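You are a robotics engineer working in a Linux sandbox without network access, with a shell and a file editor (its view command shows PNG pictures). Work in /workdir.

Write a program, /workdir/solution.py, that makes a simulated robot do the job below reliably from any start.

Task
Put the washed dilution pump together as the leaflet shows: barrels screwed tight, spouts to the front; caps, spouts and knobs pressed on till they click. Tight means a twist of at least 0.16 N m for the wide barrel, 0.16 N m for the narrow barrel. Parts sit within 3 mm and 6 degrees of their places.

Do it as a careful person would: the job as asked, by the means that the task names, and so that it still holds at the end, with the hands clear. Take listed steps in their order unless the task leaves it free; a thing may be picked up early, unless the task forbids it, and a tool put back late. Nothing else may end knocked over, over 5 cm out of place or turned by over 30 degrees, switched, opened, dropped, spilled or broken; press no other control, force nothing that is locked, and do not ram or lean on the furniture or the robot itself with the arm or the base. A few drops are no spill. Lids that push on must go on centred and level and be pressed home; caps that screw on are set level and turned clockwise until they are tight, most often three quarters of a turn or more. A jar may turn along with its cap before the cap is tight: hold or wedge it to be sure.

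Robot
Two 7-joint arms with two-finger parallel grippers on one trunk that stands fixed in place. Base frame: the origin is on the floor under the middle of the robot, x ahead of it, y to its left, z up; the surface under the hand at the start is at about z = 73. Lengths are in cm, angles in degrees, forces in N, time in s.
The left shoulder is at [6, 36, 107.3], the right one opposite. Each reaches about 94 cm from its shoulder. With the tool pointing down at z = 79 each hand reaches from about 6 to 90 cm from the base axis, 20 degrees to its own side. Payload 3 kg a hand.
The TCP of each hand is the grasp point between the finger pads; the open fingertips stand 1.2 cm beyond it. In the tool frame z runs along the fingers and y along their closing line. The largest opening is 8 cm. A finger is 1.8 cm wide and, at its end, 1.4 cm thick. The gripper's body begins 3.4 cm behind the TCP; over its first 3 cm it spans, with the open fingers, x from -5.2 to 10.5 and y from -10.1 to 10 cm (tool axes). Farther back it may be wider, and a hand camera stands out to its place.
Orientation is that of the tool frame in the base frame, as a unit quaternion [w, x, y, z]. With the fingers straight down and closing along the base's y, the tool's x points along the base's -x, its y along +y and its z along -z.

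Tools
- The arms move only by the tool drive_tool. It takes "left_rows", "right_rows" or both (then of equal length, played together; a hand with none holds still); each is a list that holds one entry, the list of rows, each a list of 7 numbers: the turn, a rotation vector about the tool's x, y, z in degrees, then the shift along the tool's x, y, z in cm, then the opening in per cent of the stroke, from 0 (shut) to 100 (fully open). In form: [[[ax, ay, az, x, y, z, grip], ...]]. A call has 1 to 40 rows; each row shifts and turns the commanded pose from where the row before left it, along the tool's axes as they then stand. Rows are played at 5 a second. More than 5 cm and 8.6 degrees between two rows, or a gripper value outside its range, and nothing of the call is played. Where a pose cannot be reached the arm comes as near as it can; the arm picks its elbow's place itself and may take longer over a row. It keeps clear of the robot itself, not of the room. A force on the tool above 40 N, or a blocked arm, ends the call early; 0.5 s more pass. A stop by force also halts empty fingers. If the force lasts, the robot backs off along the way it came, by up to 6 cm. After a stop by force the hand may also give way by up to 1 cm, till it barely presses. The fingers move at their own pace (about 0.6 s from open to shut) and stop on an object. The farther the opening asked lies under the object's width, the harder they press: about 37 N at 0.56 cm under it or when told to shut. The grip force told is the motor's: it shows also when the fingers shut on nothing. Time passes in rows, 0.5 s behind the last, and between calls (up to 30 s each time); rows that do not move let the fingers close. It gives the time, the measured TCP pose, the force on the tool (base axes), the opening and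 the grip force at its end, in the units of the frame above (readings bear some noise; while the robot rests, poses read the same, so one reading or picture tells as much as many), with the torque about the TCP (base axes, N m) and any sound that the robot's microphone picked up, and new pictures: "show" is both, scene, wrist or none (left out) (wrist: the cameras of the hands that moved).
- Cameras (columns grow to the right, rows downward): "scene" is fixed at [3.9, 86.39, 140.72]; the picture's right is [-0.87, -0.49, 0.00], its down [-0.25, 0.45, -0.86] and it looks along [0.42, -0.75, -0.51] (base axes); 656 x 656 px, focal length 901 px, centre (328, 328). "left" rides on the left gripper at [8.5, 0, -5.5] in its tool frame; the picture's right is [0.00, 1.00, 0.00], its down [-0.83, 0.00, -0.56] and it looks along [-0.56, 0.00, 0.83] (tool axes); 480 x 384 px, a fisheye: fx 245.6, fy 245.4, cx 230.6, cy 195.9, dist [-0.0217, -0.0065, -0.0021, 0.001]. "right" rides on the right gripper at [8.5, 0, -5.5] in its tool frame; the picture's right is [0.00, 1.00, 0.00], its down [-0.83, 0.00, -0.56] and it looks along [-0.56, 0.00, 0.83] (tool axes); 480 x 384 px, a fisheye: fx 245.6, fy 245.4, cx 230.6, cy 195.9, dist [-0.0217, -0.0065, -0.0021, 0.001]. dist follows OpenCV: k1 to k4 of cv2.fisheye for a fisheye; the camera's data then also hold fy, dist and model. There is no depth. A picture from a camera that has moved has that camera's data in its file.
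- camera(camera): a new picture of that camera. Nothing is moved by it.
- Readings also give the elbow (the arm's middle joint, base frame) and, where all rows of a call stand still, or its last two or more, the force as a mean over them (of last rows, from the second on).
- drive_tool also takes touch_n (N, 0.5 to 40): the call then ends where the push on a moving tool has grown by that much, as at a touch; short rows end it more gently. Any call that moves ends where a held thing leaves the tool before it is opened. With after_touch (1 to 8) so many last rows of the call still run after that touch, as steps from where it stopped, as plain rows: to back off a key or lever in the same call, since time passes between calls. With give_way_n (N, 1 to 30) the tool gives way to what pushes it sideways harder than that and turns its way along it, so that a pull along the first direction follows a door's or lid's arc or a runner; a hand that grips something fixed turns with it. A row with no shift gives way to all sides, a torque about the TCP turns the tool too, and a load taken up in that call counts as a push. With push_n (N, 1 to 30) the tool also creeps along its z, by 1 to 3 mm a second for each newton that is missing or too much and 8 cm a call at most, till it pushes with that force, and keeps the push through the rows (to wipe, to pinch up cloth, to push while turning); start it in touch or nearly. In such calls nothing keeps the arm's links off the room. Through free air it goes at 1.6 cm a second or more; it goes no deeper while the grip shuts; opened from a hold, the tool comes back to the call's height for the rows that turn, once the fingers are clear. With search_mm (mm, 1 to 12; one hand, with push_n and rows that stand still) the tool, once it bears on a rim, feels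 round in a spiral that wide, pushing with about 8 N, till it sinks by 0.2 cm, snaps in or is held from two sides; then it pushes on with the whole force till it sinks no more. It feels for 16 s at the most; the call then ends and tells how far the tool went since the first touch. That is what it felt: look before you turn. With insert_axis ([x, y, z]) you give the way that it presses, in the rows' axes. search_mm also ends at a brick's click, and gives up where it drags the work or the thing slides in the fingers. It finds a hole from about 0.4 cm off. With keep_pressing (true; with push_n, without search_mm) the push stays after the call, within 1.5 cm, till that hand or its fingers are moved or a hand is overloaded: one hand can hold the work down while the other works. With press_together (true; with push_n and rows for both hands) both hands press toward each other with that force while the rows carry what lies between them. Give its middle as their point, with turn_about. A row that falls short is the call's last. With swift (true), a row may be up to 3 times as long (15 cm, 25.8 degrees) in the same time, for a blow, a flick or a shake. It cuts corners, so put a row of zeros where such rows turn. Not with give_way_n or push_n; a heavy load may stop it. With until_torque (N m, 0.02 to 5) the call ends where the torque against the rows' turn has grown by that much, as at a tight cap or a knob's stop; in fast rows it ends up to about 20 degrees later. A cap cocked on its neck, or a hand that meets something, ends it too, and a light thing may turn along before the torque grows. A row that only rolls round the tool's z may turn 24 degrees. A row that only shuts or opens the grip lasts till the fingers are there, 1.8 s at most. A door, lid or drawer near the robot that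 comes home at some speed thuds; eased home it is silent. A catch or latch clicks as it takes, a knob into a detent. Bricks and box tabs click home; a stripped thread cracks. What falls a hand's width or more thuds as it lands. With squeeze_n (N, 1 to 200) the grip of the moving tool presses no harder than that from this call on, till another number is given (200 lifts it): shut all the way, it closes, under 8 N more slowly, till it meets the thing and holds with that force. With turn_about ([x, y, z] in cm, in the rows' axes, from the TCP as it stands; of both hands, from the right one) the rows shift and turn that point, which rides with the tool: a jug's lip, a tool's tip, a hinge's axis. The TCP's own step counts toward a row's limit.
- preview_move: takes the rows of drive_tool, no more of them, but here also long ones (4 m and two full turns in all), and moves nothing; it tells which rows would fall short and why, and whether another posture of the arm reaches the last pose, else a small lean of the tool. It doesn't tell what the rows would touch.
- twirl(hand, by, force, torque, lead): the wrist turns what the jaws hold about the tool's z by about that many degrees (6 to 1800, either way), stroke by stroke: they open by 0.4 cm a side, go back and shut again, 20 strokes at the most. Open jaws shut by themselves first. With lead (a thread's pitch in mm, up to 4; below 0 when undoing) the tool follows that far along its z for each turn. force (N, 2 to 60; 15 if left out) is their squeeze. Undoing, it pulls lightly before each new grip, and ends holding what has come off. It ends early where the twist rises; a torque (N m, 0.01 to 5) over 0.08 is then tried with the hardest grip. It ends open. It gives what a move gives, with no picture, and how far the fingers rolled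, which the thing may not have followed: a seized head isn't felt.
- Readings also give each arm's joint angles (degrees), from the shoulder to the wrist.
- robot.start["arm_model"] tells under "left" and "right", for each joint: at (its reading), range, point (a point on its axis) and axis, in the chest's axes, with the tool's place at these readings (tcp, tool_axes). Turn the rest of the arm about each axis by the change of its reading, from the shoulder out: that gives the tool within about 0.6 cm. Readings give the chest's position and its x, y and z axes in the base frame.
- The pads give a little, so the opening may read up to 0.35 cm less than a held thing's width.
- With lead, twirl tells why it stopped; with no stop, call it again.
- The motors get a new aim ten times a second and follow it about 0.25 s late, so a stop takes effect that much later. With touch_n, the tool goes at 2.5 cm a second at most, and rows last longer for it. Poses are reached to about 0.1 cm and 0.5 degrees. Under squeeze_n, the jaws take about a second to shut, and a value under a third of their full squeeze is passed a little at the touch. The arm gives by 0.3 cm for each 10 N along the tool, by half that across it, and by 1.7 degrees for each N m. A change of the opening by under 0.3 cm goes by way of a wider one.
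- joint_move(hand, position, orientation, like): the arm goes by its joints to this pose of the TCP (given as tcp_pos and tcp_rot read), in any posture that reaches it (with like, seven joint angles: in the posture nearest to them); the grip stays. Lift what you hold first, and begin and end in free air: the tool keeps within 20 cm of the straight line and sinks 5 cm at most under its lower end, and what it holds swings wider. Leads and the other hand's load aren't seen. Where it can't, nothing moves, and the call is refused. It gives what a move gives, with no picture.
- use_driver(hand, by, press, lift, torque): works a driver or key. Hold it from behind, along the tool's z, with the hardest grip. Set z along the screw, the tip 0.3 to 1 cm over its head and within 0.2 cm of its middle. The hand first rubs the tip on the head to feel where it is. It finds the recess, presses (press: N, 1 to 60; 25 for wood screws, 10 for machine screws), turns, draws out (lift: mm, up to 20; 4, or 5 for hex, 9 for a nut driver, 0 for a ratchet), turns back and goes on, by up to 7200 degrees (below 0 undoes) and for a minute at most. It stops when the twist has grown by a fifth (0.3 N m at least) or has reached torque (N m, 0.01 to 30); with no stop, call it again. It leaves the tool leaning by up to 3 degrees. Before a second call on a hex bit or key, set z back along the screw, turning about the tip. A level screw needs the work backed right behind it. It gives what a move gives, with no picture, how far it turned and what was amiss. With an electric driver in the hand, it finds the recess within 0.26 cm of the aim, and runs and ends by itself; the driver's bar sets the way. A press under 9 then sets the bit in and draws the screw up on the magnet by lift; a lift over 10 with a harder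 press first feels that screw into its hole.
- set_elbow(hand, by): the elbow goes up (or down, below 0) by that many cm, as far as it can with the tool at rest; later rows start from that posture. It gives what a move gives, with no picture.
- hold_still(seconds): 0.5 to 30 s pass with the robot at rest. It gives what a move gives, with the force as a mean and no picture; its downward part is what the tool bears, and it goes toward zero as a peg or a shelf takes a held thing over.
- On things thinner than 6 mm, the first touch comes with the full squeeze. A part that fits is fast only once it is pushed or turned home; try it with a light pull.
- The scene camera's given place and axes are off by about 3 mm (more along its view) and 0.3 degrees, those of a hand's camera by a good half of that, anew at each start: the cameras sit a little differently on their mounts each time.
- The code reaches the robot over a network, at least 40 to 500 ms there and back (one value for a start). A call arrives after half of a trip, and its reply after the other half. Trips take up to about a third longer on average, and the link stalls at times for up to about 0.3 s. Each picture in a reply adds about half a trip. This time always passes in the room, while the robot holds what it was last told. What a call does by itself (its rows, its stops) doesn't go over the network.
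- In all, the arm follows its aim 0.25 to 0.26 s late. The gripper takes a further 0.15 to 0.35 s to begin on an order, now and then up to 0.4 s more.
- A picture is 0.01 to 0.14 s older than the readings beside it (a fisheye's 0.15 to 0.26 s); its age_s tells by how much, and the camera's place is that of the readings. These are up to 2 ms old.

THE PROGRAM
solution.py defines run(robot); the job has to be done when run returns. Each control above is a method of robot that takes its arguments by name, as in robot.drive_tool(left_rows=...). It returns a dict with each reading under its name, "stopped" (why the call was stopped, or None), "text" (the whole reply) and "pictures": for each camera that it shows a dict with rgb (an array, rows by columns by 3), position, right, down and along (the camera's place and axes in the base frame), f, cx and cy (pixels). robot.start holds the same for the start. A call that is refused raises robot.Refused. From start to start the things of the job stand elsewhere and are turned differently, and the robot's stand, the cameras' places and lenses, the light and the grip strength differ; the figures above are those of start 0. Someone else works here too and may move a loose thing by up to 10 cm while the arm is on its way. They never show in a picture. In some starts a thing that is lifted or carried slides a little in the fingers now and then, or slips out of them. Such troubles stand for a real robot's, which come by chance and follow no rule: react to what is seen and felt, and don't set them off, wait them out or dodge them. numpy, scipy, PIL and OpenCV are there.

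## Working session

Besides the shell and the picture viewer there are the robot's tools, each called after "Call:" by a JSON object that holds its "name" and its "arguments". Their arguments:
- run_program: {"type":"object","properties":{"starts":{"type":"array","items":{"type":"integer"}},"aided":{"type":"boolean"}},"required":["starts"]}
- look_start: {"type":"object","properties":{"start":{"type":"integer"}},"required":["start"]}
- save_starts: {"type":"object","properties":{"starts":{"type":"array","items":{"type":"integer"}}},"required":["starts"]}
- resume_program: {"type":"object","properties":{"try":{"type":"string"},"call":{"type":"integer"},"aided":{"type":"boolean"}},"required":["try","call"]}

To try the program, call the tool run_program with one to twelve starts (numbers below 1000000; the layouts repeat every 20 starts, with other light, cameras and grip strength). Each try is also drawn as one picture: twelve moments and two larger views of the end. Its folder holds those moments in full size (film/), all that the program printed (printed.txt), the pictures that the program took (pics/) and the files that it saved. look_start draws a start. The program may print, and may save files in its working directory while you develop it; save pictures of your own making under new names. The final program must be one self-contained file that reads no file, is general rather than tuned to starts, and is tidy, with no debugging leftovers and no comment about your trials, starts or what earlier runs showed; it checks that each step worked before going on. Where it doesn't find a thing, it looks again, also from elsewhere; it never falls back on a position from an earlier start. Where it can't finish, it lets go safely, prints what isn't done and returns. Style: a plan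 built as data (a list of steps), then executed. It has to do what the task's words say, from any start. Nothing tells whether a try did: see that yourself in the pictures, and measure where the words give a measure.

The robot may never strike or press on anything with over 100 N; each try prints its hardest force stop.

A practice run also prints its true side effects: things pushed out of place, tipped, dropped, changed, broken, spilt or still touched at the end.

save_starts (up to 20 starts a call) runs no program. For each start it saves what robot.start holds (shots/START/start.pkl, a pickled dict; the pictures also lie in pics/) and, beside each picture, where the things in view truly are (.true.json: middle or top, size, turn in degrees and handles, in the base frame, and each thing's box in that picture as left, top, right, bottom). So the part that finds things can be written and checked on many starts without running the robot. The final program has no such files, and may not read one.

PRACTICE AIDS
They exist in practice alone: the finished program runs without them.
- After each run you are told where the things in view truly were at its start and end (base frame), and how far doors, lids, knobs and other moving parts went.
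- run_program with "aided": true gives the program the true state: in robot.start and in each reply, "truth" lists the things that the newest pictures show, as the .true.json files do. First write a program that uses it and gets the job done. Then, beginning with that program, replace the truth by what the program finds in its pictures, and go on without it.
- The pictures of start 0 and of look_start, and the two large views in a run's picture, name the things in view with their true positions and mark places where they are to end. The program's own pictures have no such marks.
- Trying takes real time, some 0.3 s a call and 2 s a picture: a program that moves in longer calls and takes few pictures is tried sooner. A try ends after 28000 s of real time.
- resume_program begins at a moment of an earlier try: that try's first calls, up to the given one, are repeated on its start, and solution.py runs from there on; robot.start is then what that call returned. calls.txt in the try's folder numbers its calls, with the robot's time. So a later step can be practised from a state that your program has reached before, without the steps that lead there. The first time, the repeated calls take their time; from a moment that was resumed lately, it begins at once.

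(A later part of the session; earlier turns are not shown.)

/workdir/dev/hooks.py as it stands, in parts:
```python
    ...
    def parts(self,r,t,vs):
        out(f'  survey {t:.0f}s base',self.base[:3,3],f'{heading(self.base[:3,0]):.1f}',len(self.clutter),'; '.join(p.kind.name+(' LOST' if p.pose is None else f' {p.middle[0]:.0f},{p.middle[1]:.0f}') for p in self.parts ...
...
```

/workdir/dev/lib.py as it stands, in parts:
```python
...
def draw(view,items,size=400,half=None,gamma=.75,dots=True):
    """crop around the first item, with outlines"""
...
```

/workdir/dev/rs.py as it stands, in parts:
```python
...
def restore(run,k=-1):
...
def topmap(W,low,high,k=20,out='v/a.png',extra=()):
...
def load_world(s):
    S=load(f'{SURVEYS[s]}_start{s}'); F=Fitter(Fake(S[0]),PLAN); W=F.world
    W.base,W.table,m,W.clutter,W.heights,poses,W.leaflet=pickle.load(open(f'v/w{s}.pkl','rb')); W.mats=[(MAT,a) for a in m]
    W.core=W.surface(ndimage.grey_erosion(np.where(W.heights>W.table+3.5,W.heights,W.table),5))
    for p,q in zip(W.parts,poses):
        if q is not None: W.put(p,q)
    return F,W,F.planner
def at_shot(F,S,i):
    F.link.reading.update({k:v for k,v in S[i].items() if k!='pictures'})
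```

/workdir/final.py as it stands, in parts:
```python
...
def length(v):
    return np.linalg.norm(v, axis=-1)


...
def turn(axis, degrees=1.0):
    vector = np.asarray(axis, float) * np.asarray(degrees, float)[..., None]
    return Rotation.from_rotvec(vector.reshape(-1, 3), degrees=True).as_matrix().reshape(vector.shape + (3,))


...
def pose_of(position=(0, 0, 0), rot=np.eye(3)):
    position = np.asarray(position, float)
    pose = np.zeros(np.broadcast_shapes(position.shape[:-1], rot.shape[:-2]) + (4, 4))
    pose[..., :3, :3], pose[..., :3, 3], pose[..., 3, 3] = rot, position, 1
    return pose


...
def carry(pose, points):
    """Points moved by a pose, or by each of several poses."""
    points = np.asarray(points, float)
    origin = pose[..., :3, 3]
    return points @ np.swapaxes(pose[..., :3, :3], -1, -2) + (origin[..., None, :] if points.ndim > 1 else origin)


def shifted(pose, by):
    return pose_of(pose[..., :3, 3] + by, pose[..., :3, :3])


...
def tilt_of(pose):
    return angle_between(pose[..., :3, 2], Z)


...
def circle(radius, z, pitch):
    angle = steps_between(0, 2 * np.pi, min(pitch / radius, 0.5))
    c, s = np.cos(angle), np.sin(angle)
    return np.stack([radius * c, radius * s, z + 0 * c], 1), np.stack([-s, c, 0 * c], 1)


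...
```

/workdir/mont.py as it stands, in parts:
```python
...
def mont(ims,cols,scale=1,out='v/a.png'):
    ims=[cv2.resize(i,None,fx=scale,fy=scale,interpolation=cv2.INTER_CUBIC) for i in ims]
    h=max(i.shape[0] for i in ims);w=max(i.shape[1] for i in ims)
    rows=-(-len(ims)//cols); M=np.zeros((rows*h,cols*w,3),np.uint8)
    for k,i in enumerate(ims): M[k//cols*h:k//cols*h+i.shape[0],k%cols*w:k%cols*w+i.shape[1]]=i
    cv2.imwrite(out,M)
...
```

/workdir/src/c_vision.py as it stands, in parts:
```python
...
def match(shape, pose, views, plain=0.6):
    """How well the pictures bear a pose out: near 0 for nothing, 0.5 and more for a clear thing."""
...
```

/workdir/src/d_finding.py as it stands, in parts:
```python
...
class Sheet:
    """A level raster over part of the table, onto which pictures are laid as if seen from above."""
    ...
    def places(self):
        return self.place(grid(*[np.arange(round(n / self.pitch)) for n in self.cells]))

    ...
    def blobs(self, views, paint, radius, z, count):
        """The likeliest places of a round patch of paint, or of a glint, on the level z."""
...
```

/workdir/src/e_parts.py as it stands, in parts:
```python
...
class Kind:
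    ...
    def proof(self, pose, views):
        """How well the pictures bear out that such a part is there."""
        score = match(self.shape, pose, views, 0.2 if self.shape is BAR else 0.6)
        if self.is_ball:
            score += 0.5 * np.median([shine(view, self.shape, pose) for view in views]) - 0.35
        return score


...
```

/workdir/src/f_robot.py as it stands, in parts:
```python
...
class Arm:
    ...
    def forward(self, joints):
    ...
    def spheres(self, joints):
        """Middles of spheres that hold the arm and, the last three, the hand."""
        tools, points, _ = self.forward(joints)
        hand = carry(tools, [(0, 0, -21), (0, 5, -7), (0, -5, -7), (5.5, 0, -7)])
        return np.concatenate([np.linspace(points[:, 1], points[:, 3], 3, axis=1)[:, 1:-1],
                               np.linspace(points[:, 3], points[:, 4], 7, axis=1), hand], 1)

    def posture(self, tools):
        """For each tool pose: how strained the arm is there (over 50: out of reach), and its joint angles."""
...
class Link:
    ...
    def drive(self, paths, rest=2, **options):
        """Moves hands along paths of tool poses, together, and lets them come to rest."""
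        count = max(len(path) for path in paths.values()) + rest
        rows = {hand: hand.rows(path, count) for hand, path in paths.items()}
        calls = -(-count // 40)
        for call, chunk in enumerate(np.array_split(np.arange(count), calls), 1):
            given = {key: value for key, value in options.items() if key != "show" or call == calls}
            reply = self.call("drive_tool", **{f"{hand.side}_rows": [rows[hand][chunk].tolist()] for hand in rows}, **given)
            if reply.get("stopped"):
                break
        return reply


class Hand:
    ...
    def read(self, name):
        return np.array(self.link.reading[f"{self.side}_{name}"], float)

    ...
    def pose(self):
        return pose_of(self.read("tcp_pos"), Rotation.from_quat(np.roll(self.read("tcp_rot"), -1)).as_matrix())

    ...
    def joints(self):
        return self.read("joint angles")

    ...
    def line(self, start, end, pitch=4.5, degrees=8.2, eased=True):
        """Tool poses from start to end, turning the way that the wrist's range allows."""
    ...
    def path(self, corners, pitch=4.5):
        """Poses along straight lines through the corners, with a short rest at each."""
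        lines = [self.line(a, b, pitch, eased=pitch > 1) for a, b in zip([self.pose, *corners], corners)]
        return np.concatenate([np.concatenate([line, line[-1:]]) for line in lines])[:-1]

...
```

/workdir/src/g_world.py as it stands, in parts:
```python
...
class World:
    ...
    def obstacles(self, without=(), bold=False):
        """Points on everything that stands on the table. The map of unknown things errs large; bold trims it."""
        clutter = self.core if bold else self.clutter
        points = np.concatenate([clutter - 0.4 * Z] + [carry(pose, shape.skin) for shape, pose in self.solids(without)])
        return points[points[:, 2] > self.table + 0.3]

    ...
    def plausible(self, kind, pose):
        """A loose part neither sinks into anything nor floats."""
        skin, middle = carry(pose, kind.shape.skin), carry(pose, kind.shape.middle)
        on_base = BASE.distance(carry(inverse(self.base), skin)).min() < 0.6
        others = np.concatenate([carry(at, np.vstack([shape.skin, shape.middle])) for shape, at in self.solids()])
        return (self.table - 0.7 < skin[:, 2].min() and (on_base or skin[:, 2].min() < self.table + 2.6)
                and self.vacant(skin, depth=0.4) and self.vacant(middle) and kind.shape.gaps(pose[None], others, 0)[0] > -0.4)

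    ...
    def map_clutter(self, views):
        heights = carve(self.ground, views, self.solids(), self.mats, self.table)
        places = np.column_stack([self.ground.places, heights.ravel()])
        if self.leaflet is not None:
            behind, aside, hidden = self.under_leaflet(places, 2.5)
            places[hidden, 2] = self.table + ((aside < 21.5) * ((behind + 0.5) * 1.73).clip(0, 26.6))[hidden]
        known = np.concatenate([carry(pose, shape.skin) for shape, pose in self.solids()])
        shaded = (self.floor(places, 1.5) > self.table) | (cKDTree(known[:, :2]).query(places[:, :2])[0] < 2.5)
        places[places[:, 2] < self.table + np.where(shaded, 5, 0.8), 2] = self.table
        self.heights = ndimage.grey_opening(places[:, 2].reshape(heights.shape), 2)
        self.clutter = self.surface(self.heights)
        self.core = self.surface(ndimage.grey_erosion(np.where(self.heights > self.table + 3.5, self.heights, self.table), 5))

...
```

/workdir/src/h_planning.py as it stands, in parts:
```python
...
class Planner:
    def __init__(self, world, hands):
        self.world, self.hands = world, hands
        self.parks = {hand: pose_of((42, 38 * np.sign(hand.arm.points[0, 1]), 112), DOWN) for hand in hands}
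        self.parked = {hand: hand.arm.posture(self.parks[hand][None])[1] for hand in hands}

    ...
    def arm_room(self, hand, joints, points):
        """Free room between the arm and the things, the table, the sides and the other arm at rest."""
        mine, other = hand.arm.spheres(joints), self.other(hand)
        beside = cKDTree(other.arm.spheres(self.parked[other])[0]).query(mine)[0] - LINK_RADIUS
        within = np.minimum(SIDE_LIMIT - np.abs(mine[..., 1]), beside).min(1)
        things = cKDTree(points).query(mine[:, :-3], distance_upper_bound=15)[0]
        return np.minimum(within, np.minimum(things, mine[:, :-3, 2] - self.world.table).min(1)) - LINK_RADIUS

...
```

```bash
cd /workdir && cat > dev/sp.sh <<'E'
#!/bin/bash
# calls a..b of a run, short: dev/sp.sh 017_start5 a b
awk -v a=$2 -v b=$3 '$1=="##"{if(on)print;next} {on=($1>=a&&$1<=b); if(on)print}' /workdir/runs/$1*/spy.txt | sed -E "s/\[[0-9]+\] //; s/, 'insert_axis': \[[^]]*\]//; s/'position.*'like': \[[^]]*\]//; s/drive_tool //; s/'(left|right)_rows'/n/; s/; the commanded pose.*(got|measured one)//; s/stopped in row ([0-9]+) \((left|right) hand\): the force on the tool changed by as much as was asked/TOUCH \1/; s/the (left|right) tool went since the first touch/went/; s/'//g; s/, /,/g; s/np.float64//g; s/  +/ /g" | cut -c1-${4:-190}
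E
chmod +x dev/sp.sh; dev/sp.sh 017_start8 330 353; echo; dev/sp.sh 017_start14 372 372;  grep -E "heard|did not click" runs/017_start{0,9,14,7}/spy.txt | sed -E "s/.*start([0-9]+).spy.txt:/\1 /; s/\[[0-9]+\] //; s/, 'insert_axis': \[[^]]*\]//; s/drive_tool //; s/ T\[[^]]*\]//; s/the (left|right) tool went since the first touch/went/;s/stopped in row//" | cut -c1-170
```

```text
330 t1020.1 {n: 2} l [48.89,-2.42,94.77] F[0.0,0.2,0.7] T[-0.02,0.01,-0.02] o0.56 g30.2 
331 t1024.5 {n: 19,touch_n: 4.0} l [48.91,-2.44,86.66] F[0.3,-0.2,0.3] T[0.01,-0.01,-0.01] o0.55 g30.9 
332 t1025.3 {n: 1,show: wrist} l [48.91,-2.44,86.67] F[-0.2,0.5,-0.2] T[0.02,-0.02,-0.01] o0.55 g30.9 
## in hand 0.79 [(93,left)] [0.03 0.01 0.2 ] [ 0. -10.6 -0.3] 0.55 at [47.34 -2.42 83.84] err [ 0.04 0.18 -0.46] tilt 10/2
333 t1027.1 {n: 4} l [48.84,-2.4,94.75] F[0.2,0.7,-0.1] T[-0.03,-0.01,-0.02] o0.55 g30.9 
334 t1028.4 joint_move {} l [49.41,-2.43,94.61] F[-0.2,0.3,0.2] T[-0.02,-0.01,-0.02] o0.55 g31.0 
335 t1032.8 {n: 19,touch_n: 4.0} l [49.47,-2.43,86.63] F[-0.2,-0.1,-1.0] T[0.02,0.0,0.02] o0.55 g31.1 
336 t1033.7 {n: 1,show: wrist} l [49.47,-2.43,86.63] F[0.4,-0.4,0.2] T[0.02,0.02,0.01] o0.55 g31.3 
## in hand 0.09 [(94,left)] [ 0.03 0.02 -0.02] [ 0.2 -0.7 -0.5] 0.50 at [47.39 -2.37 84.13] err [-0.11 0.13 -0.47] tilt 1/11
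337 t1036.0 {n: 7,touch_n: 4.0} l [49.5,-2.46,84.14] F[-0.5,-0.4,-0.2] T[0.02,0.03,0.0] o0.55 g30.8 
338 t1037.3 {n: 9,touch_n: 3} l [49.49,-2.49,83.67] F[-0.7,0.2,0.1] T[0.02,-0.02,-0.01] o0.55 g31.5 TOUCH 3
339 t1047.8 {n: 3,push_n: 8,search_mm: 4} l [49.51,-2.25,82.48] F[-0.7,-1.2,0.9] T[-0.01,-0.02,0.0] o0.55 g31.0 went: [-0.02,0.26,-1.14] | stopped in row 3 (left hand): it sank and bears aga
## sink True [ 0.06 0.25 -0.12] tilt 11 
340 t1049.7 {n: 6,push_n: 12} l [49.53,-2.34,82.49] F[-2.5,1.1,10.2] T[0.03,0.01,-0.01] o0.55 g31.3 
341 t1051.5 {n: 6,push_n: 20} l [49.55,-2.44,82.44] F[-4.1,2.9,19.5] T[0.13,0.03,-0.04] o0.55 g31.3 
342 t1053.3 {n: 6,push_n: 30} l [49.68,-2.43,81.99] F[-3.1,4.0,26.6] T[0.05,-0.09,-0.01] o0.55 g30.8 
343 t1055.6 {n: 2} l [49.65,-2.39,82.04] F[0.2,-0.1,0.1] T[-0.01,0.0,-0.01] o1.85 g0.0 
344 t1056.8 {n: 3} l [49.7,-2.42,81.94] F[-0.6,2.1,18.6] T[-0.09,-0.42,0.02] o1.85 g0.1 
345 t1058.0 {n: 1} l [49.7,-2.42,81.94] F[-2.4,2.3,18.4] T[-0.03,-0.56,0.02] o0.5 g30.7 
346 t1060.2 {n: 8,push_n: 30} l [49.71,-2.43,81.9] F[-1.5,4.5,30.6] T[0.02,-0.48,-0.01] o0.5 g30.6 
347 t1062.2 {n: 2} l [49.8,-2.47,81.95] F[0.3,0.0,2.9] T[-0.03,-0.03,0.01] o1.8 g0.2 
348 t1063.4 {n: 3} l [49.75,-2.49,81.94] F[-1.0,3.4,24.2] T[-0.14,-0.58,0.03] o1.8 g0.0 
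349 t1064.6 {n: 1} l [49.76,-2.47,81.93] F[-1.6,3.7,25.4] T[-0.03,-0.5,0.03] o0.46 g30.8 
350 t1066.8 {n: 8,push_n: 30} l [49.78,-2.47,81.92] F[-2.2,4.7,31.9] T[0.03,-0.59,0.06] o0.46 g31.6 
351 t1069.3 {n: 2} l [49.76,-2.42,81.94] F[-0.8,0.2,0.4] T[-0.01,-0.01,-0.02] o1.81 g0.1 
352 t1070.4 {n: 2} l [49.76,-2.42,81.94] F[-0.5,0.0,0.6] T[-0.01,-0.02,-0.01] o1.81 g0.1 
## the spout did not click
353 t1072.5 {n: 6} l [49.85,-2.35,90.48] F[0.5,-0.2,0.2] T[0.02,-0.02,-0.01] o1.81 g0.1 

372 t1068.9 joint_move {} r [41.97,-37.96,112.02] F[-0.7,1.3,1.1] T[-0.07,0.02,0.0] o3.38 g0.0 
## the pump is put together
0 190 t679.0 {'left_rows': 3, 'push_n': 8, 'search_mm': 4} l [54.62, -2.53, 87.28] F[-2.4, 0.6, -0.6] o5.47 g37.1 went: [0.02, 0.02, -0.08] | heard: snap |  3 (left hand)
0 209 t725.7 {'left_rows': 3, 'push_n': 8, 'search_mm': 4} l [54.54, -11.52, 87.44] F[-3.7, 1.7, 1.0] o3.56 g37.0 went: [-0.05, 0.05, -0.11] | heard: snap |  3 (left hand
0 229 t783.7 {'left_rows': 6, 'push_n': 12} l [48.93, -2.49, 82.78] F[3.8, 0.0, 10.8] o0.53 g37.6 heard: snap
0 251 t846.6 {'left_rows': 3, 'push_n': 8, 'search_mm': 4} l [47.1, -11.56, 83.11] F[2.1, 1.1, 0.8] o0.46 g37.2 went: [0.06, 0.07, -0.07] | heard: snap |  3 (left hand): 
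0 310 t997.8 {'right_rows': 9, 'touch_n': 3} r [54.65, -2.46, 90.54] F[-0.6, -0.5, 0.6] o1.98 g37.3 heard: snap |  7 (right hand): the force on the tool changed by as muc
9 181 t609.0 {'left_rows': 3, 'push_n': 8, 'search_mm': 4} l [54.55, -2.54, 87.19] F[-0.8, -0.2, 0.3] o5.34 g34.9 went: [-0.01, -0.01, -0.12] | heard: snap |  3 (left han
9 201 t652.5 {'right_rows': 3, 'push_n': 8, 'search_mm': 4} r [54.63, -11.46, 87.09] F[-0.5, 0.9, 0.3] o3.59 g34.7 went: [-0.04, -0.03, -0.12] | heard: snap |  3 (right h
9 220 t701.6 {'left_rows': 9, 'touch_n': 3} l [48.76, -2.55, 82.75] F[1.5, -0.1, -1.2] o0.55 g35.2 heard: snap |  8 (left hand): the force on the tool changed by as much 
9 240 t757.5 {'right_rows': 3, 'push_n': 8, 'search_mm': 4} r [48.97, -11.5, 82.73] F[0.0, -0.2, 0.4] o0.53 g35.1 went: [0.08, -0.06, -0.07] | heard: snap |  3 (right han
14 243 t770.3 {'left_rows': 6, 'push_n': 12} l [54.65, -2.52, 87.23] F[-4.2, 4.0, 11.6] o5.49 g37.1 heard: snap
14 263 t812.1 {'left_rows': 3, 'push_n': 8, 'search_mm': 4} l [54.58, -11.54, 87.51] F[-2.0, 1.6, 0.9] o3.58 g36.9 went: [-0.04, 0.06, -0.06] | heard: snap |  3 (left han
14 283 t865.3 {'left_rows': 9, 'touch_n': 3} l [48.93, -2.53, 82.68] F[-4.3, 0.2, -1.6] o0.54 g37.1 heard: snap |  8 (left hand): the force on the tool changed by as much
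14 302 t914.6 {'right_rows': 3, 'push_n': 8, 'search_mm': 4} r [49.02, -11.52, 82.93] F[0.6, 0.3, -0.9] o0.52 g37.2 went: [0.28, 0.02, 0.0] | heard: snap |  3 (right hand
14 349 t1024.4 {'right_rows': 8, 'touch_n': 3} r [54.63, -2.52, 90.68] F[0.6, -0.9, 0.3] o2.0 g37.0 heard: snap |  7 (right hand): the force on the tool changed by as muc
14 368 t1061.3 {'right_rows': 9, 'touch_n': 3} r [54.64, -11.42, 90.82] F[-1.8, -0.9, 0.3] o1.96 g36.9 heard: snap |  8 (right hand): the force on the tool changed by as 
7 184 t712.9 {'left_rows': 6, 'push_n': 12} l [59.68, -7.53, 87.24] F[-3.5, 1.3, 10.4] o5.5 g34.1 heard: snap
7 197 t745.4 {'left_rows': 3, 'touch_n': 4.0} l [75.03, 0.21, 75.23] F[0.2, 0.5, -0.7] o4.9 g0.1 the left forearm leant on something, up to 21 N | heard: pop
7 200 t751.1 {'left_rows': 7} l [74.81, 0.09, 77.81] F[0.1, -1.1, -0.7] o3.59 g34.3 heard: snap
7 206 t766.4 {'left_rows': 6, 'push_n': 12} l [59.64, -16.53, 87.8] F[-5.3, 4.7, 11.2] o3.59 g33.6 heard: snap
7 226 t826.0 {'left_rows': 3, 'push_n': 8, 'search_mm': 4} l [53.81, -7.53, 82.67] F[0.8, 0.7, 0.8] o0.55 g33.9 went: [-0.11, -0.03, -0.08] | heard: snap |  3 (left hand)
7 247 t902.3 {'right_rows': 11} r [82.32, -14.81, 103.37] F[0.3, 0.0, -0.2] o0.0 g25.6 heard: thud
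```

```bash
cd /workdir && cat > t2.py <<'P'
from dev.rs import *
ims=[]
for run in ('017_start8','017_start9','017_start0','017_start7'):
    F,W,P,S,V,states,records=restore(run)
    for r in records:
        if r[0]=='measure' and r[1]=='spout':
            v=V(r[2])[0]; print(run,r[2],round(match(SPOUT,v.tool@r[3],[v]),2),round(match(SPOUT,v.tool@r[4],[v]),2))
            if len(ims)<12: ims+=[draw(v,[(SPOUT,v.tool@r[3])],size=300,half=75,dots=d) for d in (0,1)]+[draw(v,[(SPOUT,v.tool@r[4])],size=300,half=75)]
mont(ims[:3]+ims[6:],3,1,out='v/a.png')
P
OMP_NUM_THREADS=1 python3 t2.py
```

```text
017_start8 [(93, 'left')] 0.37 0.55
017_start8 [(94, 'left')] 0.51 0.5
017_start9 [(68, 'left')] 0.56 0.62
017_start9 [(73, 'right')] 0.64 0.68
017_start0 [(68, 'left')] 0.5 0.54
017_start0 [(73, 'left')] 0.75 0.76
017_start7 [(68, 'left')] 0.28 0.58
```

View /workdir/v/a.png

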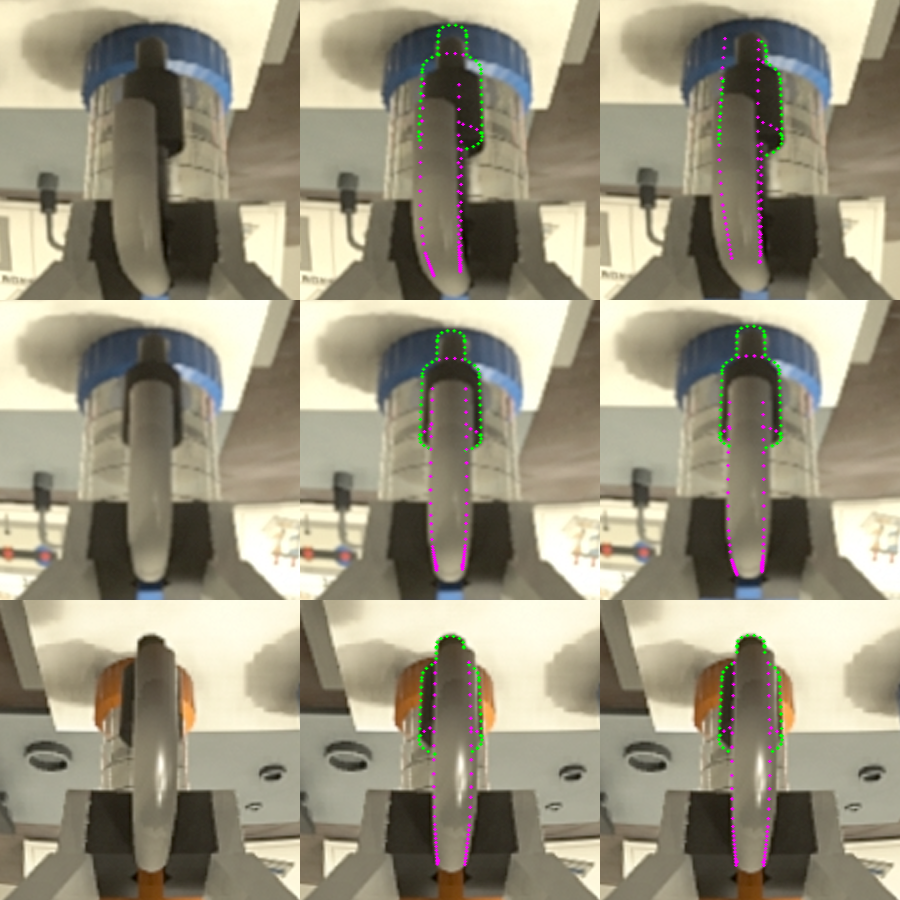

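```bash
cd /workdir && cat > t2.py <<'P'
from dev.rs import *
import collections
D=collections.defaultdict(list)
for run in sorted(glob.glob('runs/01[67]_*')):
    run=os.path.basename(run); F,W,P,S,V,states,records=restore(run); K={p.kind.name:p.kind for p in W.parts}; last=None
    for r in records:
        if r[0]=='measure':
            first=last is None or last[0]!='measure'
            v=V(r[2])[0]; k=K[r[1]]; c=[t for t in v.truth or [] if t['name']==NAMES.get(k.name,k.name)]
            if c and first:
                mid=lambda I:carry(v.tool@I,k.shape.middle)
                t=min(c,key=lambda t:length(t['centre']-mid(r[3])))
                e=[(mid(I)-t['centre'])@v.tool[:3,:3] for I in r[3:5]]
                D[k.name].append((run[2:3]+':'+run[9:],e[0],e[1],tilt_of(v.tool@r[3]),tilt_of(v.tool@r[4]),t['tilt']))
        if r[0]!='base': last=r
for k,L in D.items():
    a=np.array([l[1] for l in L]); b=np.array([l[2] for l in L])
    print(f'{k:15s}',len(L),'before',np.median(a,0),np.median(np.abs(a-np.median(a,0)),0)*1.5,'after',np.median(b,0),np.median(np.abs(b-np.median(b,0)),0)*1.5)
    for l in L:
        if length(l[1])>.33 or length(l[2])>.33 or (abs(l[3]-l[5])>3.5 or abs(l[4]-l[5])>3.5) and 'ball' not in k or k=='spout': print('      ',l[0],l[1],l[2],f'{l[3]:.0f} {l[4]:.0f} true {l[5]}')
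P
OMP_NUM_THREADS=1 python3 t2.py
```

```text
large ball      12 before [-0.01  0.   -0.01] [0.08 0.04 0.05] after [-0.03 -0.   -0.03] [0.05 0.04 0.04]
small ball      13 before [-0.03  0.01  0.02] [0.07 0.02 0.06] after [-0.07  0.02  0.01] [0.1  0.03 0.04]
       7:5 [-0.07  0.01 -0.03] [-1.13  0.01  1.2 ] 0 0 true 4
       7:8 [ 0.11 -0.    0.09] [ 0.42 -0.   -0.34] 0 0 true 23
blue cage       13 before [ 0.06  0.   -0.1 ] [0.07 0.03 0.06] after [ 0.11  0.01 -0.11] [0.1  0.07 0.05]
       7:7 [-0.02  0.   -0.04] [ 0.03  0.06 -0.06] 0 4 true 4
orange cage     12 before [ 0.03 -0.01 -0.05] [0.09 0.04 0.07] after [-0.    0.01 -0.07] [0.08 0.06 0.05]
       7:8 [ 0.17 -0.02 -0.25] [ 0.13 -0.07 -0.17] 0 3 true 6
wide barrel     13 before [-0.   -0.   -0.04] [0.06 0.04 0.08] after [-0.03  0.02 -0.03] [0.07 0.04 0.04]
narrow barrel   12 before [ 0.02  0.01 -0.07] [0.06 0.04 0.04] after [ 0.12  0.01 -0.18] [0.08 0.04 0.04]
wide plunger    11 before [ 0.01  0.01 -0.1 ] [0.07 0.01 0.05] after [ 0.16  0.02 -0.17] [0.04 0.05 0.04]
       6:5 [ 0.01  0.05 -0.33] [ 0.1   0.06 -0.32] 0 1 true 0
narrow plunger  10 before [ 0.01  0.   -0.09] [0.05 0.03 0.04] after [ 0.04  0.03 -0.1 ] [0.08 0.03 0.06]
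blue cap        7 before [ 0.03 -0.03 -0.09] [0.11 0.03 0.04] after [ 0.06  0.01 -0.08] [0.09 0.08 0.06]
orange cap      17 before [ 0.1  -0.02 -0.1 ] [0.08 0.03 0.1 ] after [ 0.22  0.05 -0.2 ] [0.14 0.03 0.05]
       7:6 [ 0.08 -0.02 -0.3 ] [ 0.37 -0.03 -0.25] 8 2 true 3
       7:6 [ 0.19 -0.   -0.04] [ 0.19  0.04 -0.16] 8 10 true 5
       7:6 [ 0.05 -0.04 -0.24] [ 0.43 -0.01 -0.18] 8 1 true 1
       7:6 [ 0.23 -0.03 -0.06] [ 0.2   0.05 -0.14] 8 5 true 4
       7:6 [ 0.24 -0.01 -0.16] [ 0.26  0.07 -0.21] 8 3 true 2
       7:6 [ 0.11 -0.04 -0.31] [ 0.22  0.05 -0.26] 8 2 true 1
       7:6 [ 0.07 -0.05 -0.23] [ 0.33  0.01 -0.23] 8 3 true 3
       7:6 [ 0.1  -0.03 -0.18] [ 0.28  0.04 -0.21] 8 3 true 3
       7:6 [ 0.26  0.01 -0.13] [ 0.41  0.03 -0.2 ] 8 4 true 5
       7:6 [ 0.2   0.03 -0.06] [ 0.24  0.08 -0.21] 8 16 true 5
       7:6 [ 0.17 -0.04 -0.25] [ 0.42  0.02 -0.2 ] 8 3 true 4
       7:8 [ 0.01  0.02 -0.05] [ 0.12  0.06 -0.06] 0 1 true 6
spout           8 before [-0.05 -0.03  0.01] [0.11 0.03 0.06] after [-0.11 -0.   -0.02] [0.07 0.06 0.13]
       7:0 [-0.13 -0.03  0.02] [-0.14 -0.04 -0.06] 0 2 true 1
       7:0 [-0.09 -0.03 -0.01] [-0.1  -0.02  0.01] 0 0 true 0
       7:14 [0.01 0.08 0.05] [0.   0.15 0.17] 0 3 true 1
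       7:14 [-0.21 -0.11 -0.25] [-0.16 -0.06 -0.17] 0 2 true 4
       7:7 [ 0.01 -0.03  0.01] [-0.03  0.03  0.09] 0 2 true 0
       7:8 [0.11 0.17 0.25] [0.14 0.18 0.44] 0 10 true 2
       7:9 [-0.02 -0.03  0.05] [-0.11 -0.02 -0.06] 0 3 true 1
       7:9 [-0.16  0.01 -0.05] [-0.11  0.02 -0.09] 0 1 true 1
handle bar      2 before [-0.    0.02  0.02] [0.09 0.02 0.01] after [-0.04  0.04  0.  ] [0.08 0.06 0.06]
knob            4 before [0.03 0.01 0.03] [0.   0.01 0.05] after [ 0.06  0.03 -0.01] [0.02 0.   0.01]
       7:14 [ 0.03  0.01 -0.03] [-0.    0.03  0.02] 0 4 true 5
       7:8 [0.03 0.02 0.02] [ 0.04  0.02 -0.01] 0 4 true 4
```

```bash
cd /workdir && cat > t2.py <<'P'
from dev.rs import *
ims=[]
for run in ('017_start9','017_start14','017_start0'):
    F,W,P,S,V,states,records=restore(run,12); p=W.parts[12]; pose0=p.pose; c=p.last_seen
    for r in [r for r in records if r[0]=='recognise' and r[1]=='handle bar' and r[3]==13][:3]:
        vs=V(r[2]); p.pose=None; pose=fit(BAR,pose0,vs)
        sheet=Sheet(c-13,c+13,.25); holes=carry(pose,[(-4.5,0,.8),(4.5,0,.8)])
        out=[]
        for z in (74.2,75.6):
            B=sheet.blobs(vs,'dark',.4,z,150); out.append([min(((round(length(b[1]-h[:2]),2),i) for i,b in enumerate(B))) for h in holes])
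        print(run,r[2],r[4],round(BAR_KIND.proof(pose,vs),2),pose[:3,3],W.plausible(BAR_KIND,pose),out,r[5] is not None)
        if len(ims)<4: ims+=[cv2.resize(v.pixels[...,::-1],None,fx=1.1,fy=1.1) for v in vs]
mont(ims,2,1,out='v/a.png')
P
OMP_NUM_THREADS=1 python3 t2.py | sed 's/np.float64//g'
```

```text
017_start9 [(75, 'right'), (76, 'right')] [ 71.84 -23.95  75.21] 0.8 [ 71.86 -24.    74.82] True [[((0.6), 3), ((0.71), 2)], [((0.11), 1), ((0.14), 0)]] False
017_start9 [(76, 'right'), (77, 'right')] [ 71.84 -23.95  75.21] 0.8 [ 71.88 -24.01  74.84] True [[((0.6), 10), ((0.73), 3)], [((0.09), 0), ((0.19), 1)]] False
017_start9 [(78, 'right'), (79, 'right')] [ 71.84 -23.94  75.24] 0.8 [ 71.89 -24.01  74.83] True [[((0.59), 11), ((0.73), 3)], [((0.08), 2), ((0.13), 1)]] False
017_start14 [(88, 'right'), (89, 'right')] [ 71.98 -25.44  75.22] 0.82 [ 71.97 -25.48  74.85] True [[((0.89), 8), ((0.44), 2)], [((0.19), 1), ((0.14), 0)]] False
017_start14 [(89, 'right'), (90, 'right')] [ 71.96 -25.44  75.19] 0.83 [ 71.96 -25.43  74.79] True [[((0.62), 25), ((0.67), 22)], [((0.19), 0), ((0.19), 1)]] True
017_start0 [(75, 'right'), (76, 'right')] [ 71.65 -24.23  75.22] 0.79 [ 71.69 -24.32  74.83] True [[((0.61), 11), ((0.75), 7)], [((0.1), 1), ((0.13), 0)]] False
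017_start0 [(79, 'right'), (80, 'right')] [ 71.23 -25.96  75.2 ] 0.75 [ 71.7  -24.3   74.85] True [[((0.52), 5), ((0.92), 1)], [((0.09), 0), ((0.13), 3)]] False
017_start0 [(80, 'right'), (81, 'right')] [ 71.73 -24.33  75.16] 0.7 [ 71.72 -24.34  74.77] True [[((1.07), 4), ((1.14), 30)], [((0.08), 2), ((0.15), 3)]] True
```

View /workdir/v/a.png

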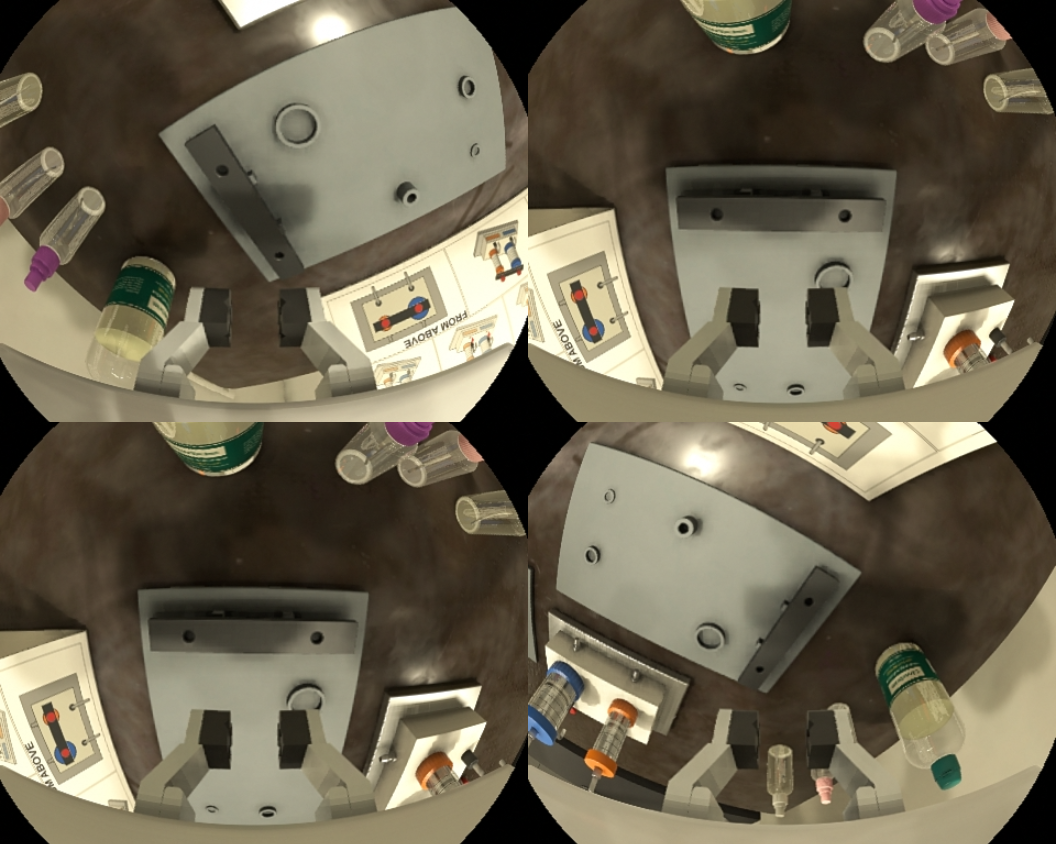

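```bash
cd /workdir && dev/sp.sh 017_start7 229 255 170; dev/sp.sh 017_start7 193 199 150
```

```text
229 t831.8 {n: 12,show: wrist} l [53.1,-7.45,89.53] F[0.3,0.2,-0.3] T[0.0,-0.02,0.02] o1.85 g0.1 
## seated True [(69,left)] 0.60 at [52.29 -7.49 80.14] err [-0.01 0.01 0.04] tilt 0/0
## spout: in place
230 t835.2 joint_move {} l [42.0,38.03,111.98] F[-0.2,0.5,0.7] T[-0.01,-0.04,0.0] o1.85 g0.2 
231 t838.7 joint_move {} r [79.7,-16.95,89.1] F[0.3,0.2,0.0] T[0.01,0.05,-0.01] o2.24 g0.1 
232 t839.7 {n: 1,show: wrist} r [79.68,-16.97,89.08] F[-0.3,0.1,-0.4] T[0.0,0.0,0.02] o2.24 g0.0 
233 t842.9 joint_move {} r [82.48,-20.07,86.52] F[0.5,0.3,-1.1] T[0.01,0.0,-0.03] o2.24 g0.0 
234 t843.9 {n: 1,show: wrist} r [82.47,-20.07,86.51] F[-0.5,-0.2,0.1] T[0.01,0.01,0.01] o2.24 g0.2 
## recognise spout 4 5.6s [(70,right),(71,right)] (at [ 82.3 -15.21 77.31] err [-0.2 -0.11 0.21] tilt 2/7,(0.52))
## pairing 0.1s inf False
## holds 3.2s 36
## take right cost 3.8 tilt 15 yaw -100 pitch 15 w 0.5 [ 82.34 -16.8 79.93]
## there is no clear way there
235 t857.3 joint_move {} r [80.67,-18.0,89.21] F[0.1,0.3,-0.6] T[-0.01,-0.01,0.02] o2.24 g0.1 
236 t858.8 {n: 1,show: wrist} r [80.67,-18.04,89.23] F[-0.7,0.4,-0.6] T[-0.01,-0.02,-0.03] o1.81 g0.0 
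237 t861.7 joint_move {} r [77.57,-15.22,86.65] F[0.3,0.5,-0.1] T[-0.03,-0.01,-0.03] o1.81 g0.1 
238 t862.8 {n: 1,show: wrist} r [77.57,-15.18,86.66] F[0.7,0.4,1.0] T[0.01,0.01,0.01] o1.81 g0.0 
## recognise spout 4 5.3s [(72,right),(73,right)] (at [ 82.44 -15.18 77.34] err [-0.06 -0.08 0.24] tilt 4/7,(0.59))
## pairing 0.2s inf False
## holds 3.1s 30
## pairing 0.2s 12.3 True
## take right cost 7.9 tilt 4 yaw -106 pitch 0 w 0.5 [ 82.3 -14.81 80.35]
239 t877.2 {n: 9} r [77.63,-15.23,102.63] F[0.3,-0.6,0.1] T[0.02,0.0,0.0] o1.81 g0.0 
240 t880.3 joint_move {} r [82.18,-14.71,104.74] F[-0.8,0.4,-0.5] T[0.0,0.01,0.02] o1.81 g0.0 
241 t885.4 {n: 21,touch_n: 4.0} r [82.28,-14.62,94.25] F[0.2,0.8,0.7] T[0.05,0.0,0.01] o1.81 g0.0 
242 t890.4 {n: 21,touch_n: 4.0} r [82.32,-14.59,84.73] F[-0.3,0.5,-0.2] T[0.04,0.01,0.01] o1.81 g0.0 
243 t891.6 {n: 2,show: wrist} r [82.32,-14.59,84.73] F[0.0,-0.9,0.6] T[-0.01,0.03,0.01] o1.81 g0.1 
244 t895.4 {n: 13,touch_n: 4} r [82.35,-14.78,80.33] F[1.1,-0.1,-0.4] T[-0.01,-0.02,0.01] o1.81 g0.0 
245 t896.8 {n: 1} r [82.35,-14.8,80.33] F[-0.1,-0.8,-0.2] T[-0.01,-0.02,0.02] o0.49 g34.2 
246 t899.0 {n: 7} r [82.38,-14.79,83.34] F[-0.5,-0.4,-0.9] T[-0.03,0.01,-0.01] o0.49 g33.8 
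247 t902.3 {n: 11} r [82.32,-14.81,103.37] F[0.3,0.0,-0.2] T[0.01,0.02,-0.02] o0.0 g25.6 heard: thud
## the spout slipped from the fingers
248 t904.0 joint_move {} r [82.32,-14.79,103.35] F[-0.3,0.7,-0.4] T[0.01,0.04,-0.02] o0.0 g24.6 stopped (right hand): the held thing left the tool
## the right hand did not get there: stopped (right hand): the held thing left the tool
249 t907.7 joint_move {} r [75.18,-14.83,99.72] F[-0.4,-0.3,-0.5] T[-0.03,0.0,0.02] o0.0 g25.1 
250 t909.5 {n: 5} r [75.1,-14.73,91.74] F[0.6,-0.7,-0.4] T[0.0,-0.04,0.01] o0.0 g25.0 
251 t910.5 {n: 1,show: wrist} r [75.1,-14.73,91.75] F[-0.5,0.5,-0.6] T[0.02,-0.02,0.0] o0.0 g24.9 
252 t914.2 joint_move {} r [82.33,-20.86,90.01] F[0.3,-0.8,0.6] T[-0.04,-0.01,0.0] o0.0 g25.0 
253 t915.2 {n: 1,show: wrist} r [82.33,-20.85,90.03] F[0.3,-0.4,0.1] T[-0.03,0.02,-0.01] o0.0 g25.5 
## recognise spout 4 5.0s [(75,right),(76,right)] (at [ 85.17 -22.29 74.84] err [-0.33 0.01 0.24] tilt 97/115,(0.43))
254 t922.7 joint_move {} r [79.08,-25.77,86.21] F[1.0,1.1,-0.5] T[0.01,0.02,0.02] o0.0 g25.3 
255 t923.7 {n: 1,show: wrist} r [79.16,-25.75,86.17] F[0.5,-0.3,-0.3] T[0.01,0.0,-0.02] o0.0 g25.1 
## recognise spout 4 4.7s [(76,right),(77,right)] (at [ 85.14 -22.23 74.61] err [-0.36 0.07 0.01] tilt 96/115,(0.43))
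## pairing 0.0s inf False
## pairing 0.0s inf False
## there is no room to take the spout
193 t735.6 {n: 2} l [74.56,-0.09,84.69] F[0.0,-0.2,0.2] T[0.01,0.0,0.0] o4.9 g0.1 
194 t739.2 {n: 14,touch_n: 4.0} l [74.56,-0.07,78.76] F[0.8,0.7,-0.1] T[0.02,0.0,-0.04] o4.9 g0.0 
195 t740.4 {n: 2,show: wrist} l [74.56,-0.07,78.75] F[-0.5,0.4,0.1] T[0.02,-0.03,-0.02] o4.9 g0.1 
196 t744.0 {n: 12,touch_n: 4} l [74.89,0.15,75.31] F[-0.9,-0.1,-0.4] T[-0.01,0.01,-0.01] o4.9 g0.0 the left forearm leant on something,up to 6 N
197 t745.4 {n: 3,touch_n: 4.0} l [75.03,0.21,75.23] F[0.2,0.5,-0.7] T[-0.03,0.0,-0.02] o4.9 g0.1 the left forearm leant on something,up to 21 N | hear
198 t746.9 {n: 3,touch_n: 4.0} l [75.04,0.12,75.22] F[-0.3,1.1,0.2] T[0.0,-0.01,-0.02] o4.9 g0.1 the left forearm leant on something,up to 19 N
199 t748.8 {n: 1} l [74.91,0.19,75.13] F[0.9,1.4,2.9] T[0.01,-0.03,0.01] o3.59 g34.3 the left forearm leant on something,up to 14 N
```

```bash
cd /workdir && cat > t2.py <<'P'
from dev.rs import *
F,W,P,S,V,states,records=restore('017_start7',9)
i=[k for k,s in enumerate(S) if abs(s['clock']-740.4)<.06][0]; at_shot(F,S,i); h=F.hands[0]
print(h.joints,h.pose[:3,:3]); T=shifted(h.pose,(0.33,.22,-3.44)); st,J=h.arm.posture(np.array([h.pose,T])); print(J)
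tools,pts,_=h.arm.forward(J); print(pts[1]); pump=np.concatenate([carry(p.pose,p.kind.shape.skin) for p in W.parts if p.fitted])
sp=h.arm.spheres(J)[1]; print(np.column_stack([sp,cKDTree(pump).query(sp)[0]]))
print(P.arm_room(h,J,W.obstacles()))
F,W,P,S,V,states,records=restore('017_start7',11); topmap(W,(60,-50),(108,5),16,'v/a.png')
P
OMP_NUM_THREADS=1 python3 t2.py | sed 's/np.float64//g'; grep -h "leant" runs/01[67]*/spy.txt | wc -l;  grep -c "leant" runs/01[67]*/spy.txt | grep -v ":0"
```

```text
[ 32.8  60.6  -4.6  67.7 -10.9  47.2  83.7] [[-0.67 -0.72  0.18]
 [-0.7   0.7   0.13]
 [-0.22 -0.04 -0.97]]
[[ 32.58  60.53  -4.31  67.88 -11.31  47.03  83.99]
 [ 32.41  65.27  -4.68  64.48 -10.88  45.65  83.91]]
[[  6.02  36.   107.29]
 [  6.02  36.   107.29]
 [ 30.25  20.61 120.51]
 [ 33.52  19.33 113.04]
 [ 64.22   2.84  94.93]
 [ 64.22   2.84  94.93]
 [ 73.06  -1.19  85.05]]
[[ 19.77  27.66 110.17  55.47]
 [ 33.52  19.33 113.04  43.38]
 [ 38.64  16.58 110.02  37.18]
 [ 43.75  13.83 107.    31.12]
 [ 48.87  11.08 103.98  25.3 ]
 [ 53.99   8.33 100.97  19.77]
 [ 59.1    5.58  97.95  15.03]
 [ 64.22   2.84  94.93  11.7 ]
 [ 71.05  -2.66  95.76  13.1 ]
 [ 70.03   2.7   81.94  12.13]
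 [ 77.19  -4.27  82.32  15.43]
 [ 69.9   -4.66  80.9    8.12]]
[7.05 5.2 ]
4
runs/017_start7/spy.txt:4
```

View /workdir/v/a.png

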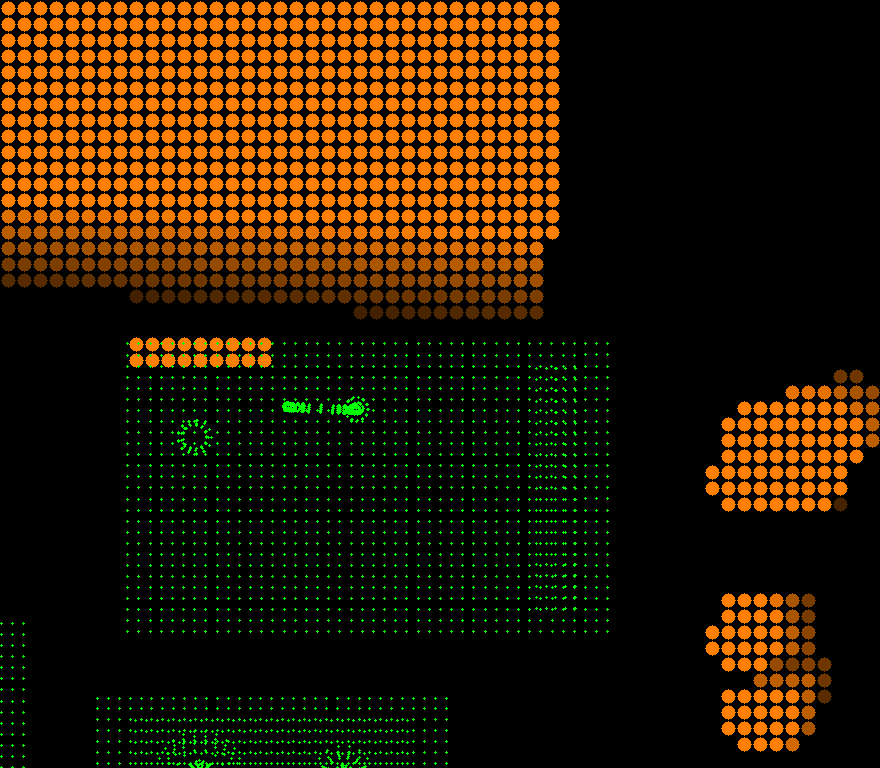

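```bash
cd /workdir && cat > t2.py <<'P'
from dev.rs import *
ims=[]
for run,i in (('017_start7',0),('017_start12',-1)):
    F,W,P,S,V,states,records=restore(run); at_shot(F,S,i); p=S[i]['pictures']['scene']; im=p['rgb'][...,::-1].copy()
    R=np.array([p['right'],p['down'],p['along']]); pr=lambda x:(lambda l:(int(p['cx']+p['f']*l[0]/l[2]),int(p['cy']+p['f']*l[1]/l[2]),p['f']/l[2]))(R@(x-p['position']))
    for h in F.hands:
        T,pts,ax=h.arm.forward(h.joints[None]); print(h.side,h.joints,pts[0,4],ax[0,5])
        for s in h.arm.spheres(h.joints[None])[0]:
            u=pr(s); cv2.circle(im,u[:2],int(6.5*u[2]),(0,255,0))
        cv2.line(im,pr(pts[0,5])[:2],pr(pts[0,5]+13*ax[0,5])[:2],(0,0,255),2)
    ims.append(im)
mont(ims,2,1,out='v/a.png')
P
OMP_NUM_THREADS=1 python3 t2.py | sed 's/np.float64//g'
```

```text
left [ 21.5  -4.    7.  132.3   0.6  51.7  28.1] [ 42.25  16.19 122.05] [0.47 0.88 0.  ]
right [  7.4  -3.4   4.9 127.1   0.3  56.3  12.2] [ 47.88 -26.79 124.87] [-0.21  0.98 -0.  ]
left [ -2.5 -35.5  -0.7 145.1  -0.2  70.4  -3.1] [ 33.26  37.65 132.72] [-0.05  1.   -0.  ]
right [71.7 39.7 -1.1 92.9 -4.2 32.9 14.5] [ 25.82  21.05 106.43] [-0.96  0.28 -0.07]
```

View /workdir/v/a.png

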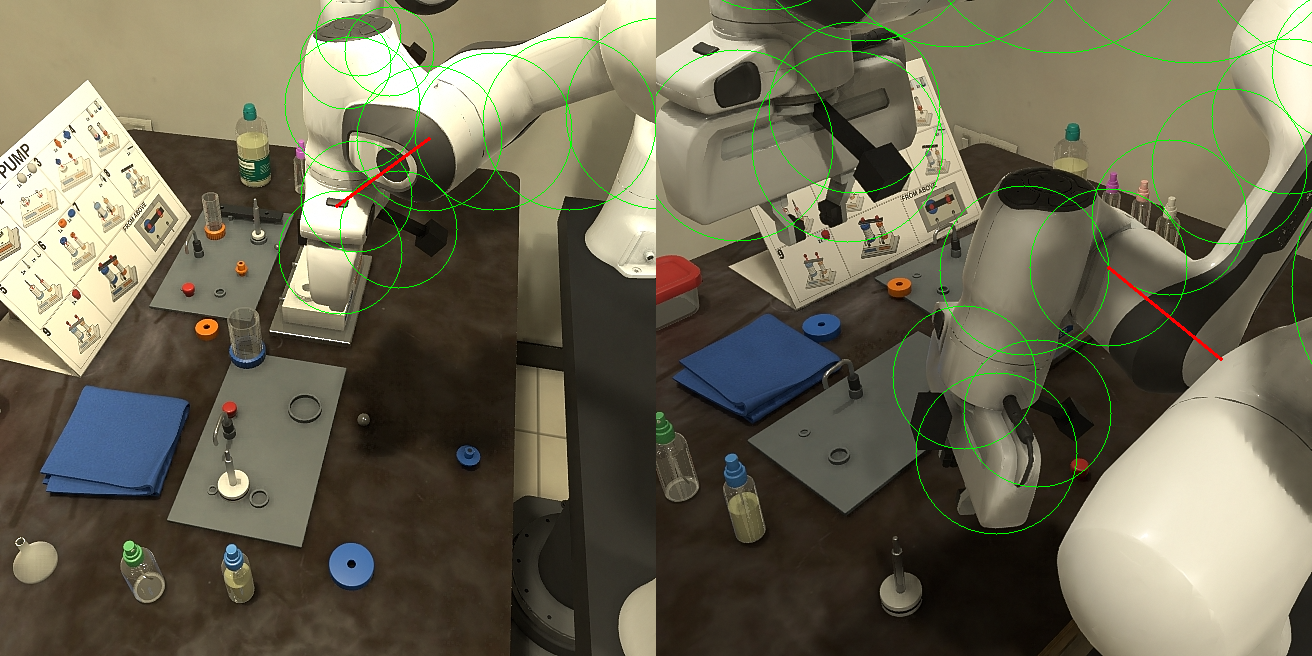

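```bash
cd /workdir && python3 - <<'P'
def sub(f,a,b):
    s=open(f).read(); assert s.count(a)>=1,(f,a); open(f,'w').write(s.replace(a,b,1))
sub('src/f_robot.py','''        """Middles of spheres that hold the arm and, the last three, the hand."""
        tools, points, _ = self.forward(joints)
        hand = carry(tools, [(0, 0, -21), (0, 5, -7), (0, -5, -7), (5.5, 0, -7)])
        return np.concatenate([np.linspace(points[:, 1], points[:, 3], 3, axis=1)[:, 1:-1],
                               np.linspace(points[:, 3], points[:, 4], 7, axis=1), hand], 1)
''','''        """Middles of spheres that hold the arm, with the forearm's bow to one side, and, the last three, the hand."""
        tools, points, axes = self.forward(joints)
        forearm = np.linspace(points[:, 3], points[:, 4], 7, axis=1)
        bow = forearm[:, 4:] + self.hand * np.array([[3.5], [6.0], [7.0]]) * axes[:, 5:6]
        hand = carry(tools, [(0, 0, -27), (0, 0, -19), (0, 5, -7), (0, -5, -7), (5.5, 0, -7)])
        return np.concatenate([(points[:, 1:2] + points[:, 3:4]) / 2, forearm, bow, hand], 1)
''')
sub('src/h_planning.py','''pose_of((42, 38 * np.sign(hand.arm.points[0, 1]), 112), DOWN) for hand in hands}''','''pose_of((39, -45 * hand.arm.hand, 114), turn(Z, -90 * hand.arm.hand) @ DOWN) for hand in hands}''')
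sub('src/g_world.py','''        self.heights = ndimage.grey_opening(places[:, 2].reshape(heights.shape), 2)
''','''        heights = places[:, 2].reshape(heights.shape)
        self.heights = np.where(shaded.reshape(heights.shape), ndimage.grey_opening(heights, 7), ndimage.grey_opening(heights, 2))
''')
P
cat > t2.py <<'P'
from dev.rs import *
ims=[]
for s,c in ((0,(55,42)),(10,(51,40)),(8,(49,41))):
    F,W,P=load_world(s); c=np.array(c); topmap(W,c-11,c+11,20,'v/a.png'); ims.append(cv2.imread('v/a.png'))
    print([(t['name'],t['centre'],t['size']) for t in start_truth(s) if length(np.array(t['centre'][:2])-c)<9])
for h in F.hands: print(P.parks[h][:3,0],h.arm.posture(P.parks[h][None]),P.arm_room(h,P.parked[h],W.obstacles()))
mont(ims,3,1,out='v/a.png')
P
OMP_NUM_THREADS=1 python3 t2.py | sed 's/np.float64//g'
```

```text
[('red knob', [55.2, 41.9, 73.9], [2.1, 2.1, 1.9])]
[('blue barrel cap', [45.5, 35.8, 74.3], [5.4, 5.4, 1.3]), ('red knob', [51.3, 40.2, 74.0], [2.1, 2.1, 1.9])]
[('blue valve cage', [49.3, 40.8, 74.3], [3.1, 3.1, 2.7])]
[-0. -1.  0.] (array([0.]), array([[-15.24, -39.65,  -0.01, 144.97,  -0.  ,  74.67,  74.77]])) [4.5]
[-0.  1.  0.] (array([0.]), array([[-15.24, -39.58,   0.02, 144.93,   0.02,  74.64,  74.74]])) [4.5]
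```

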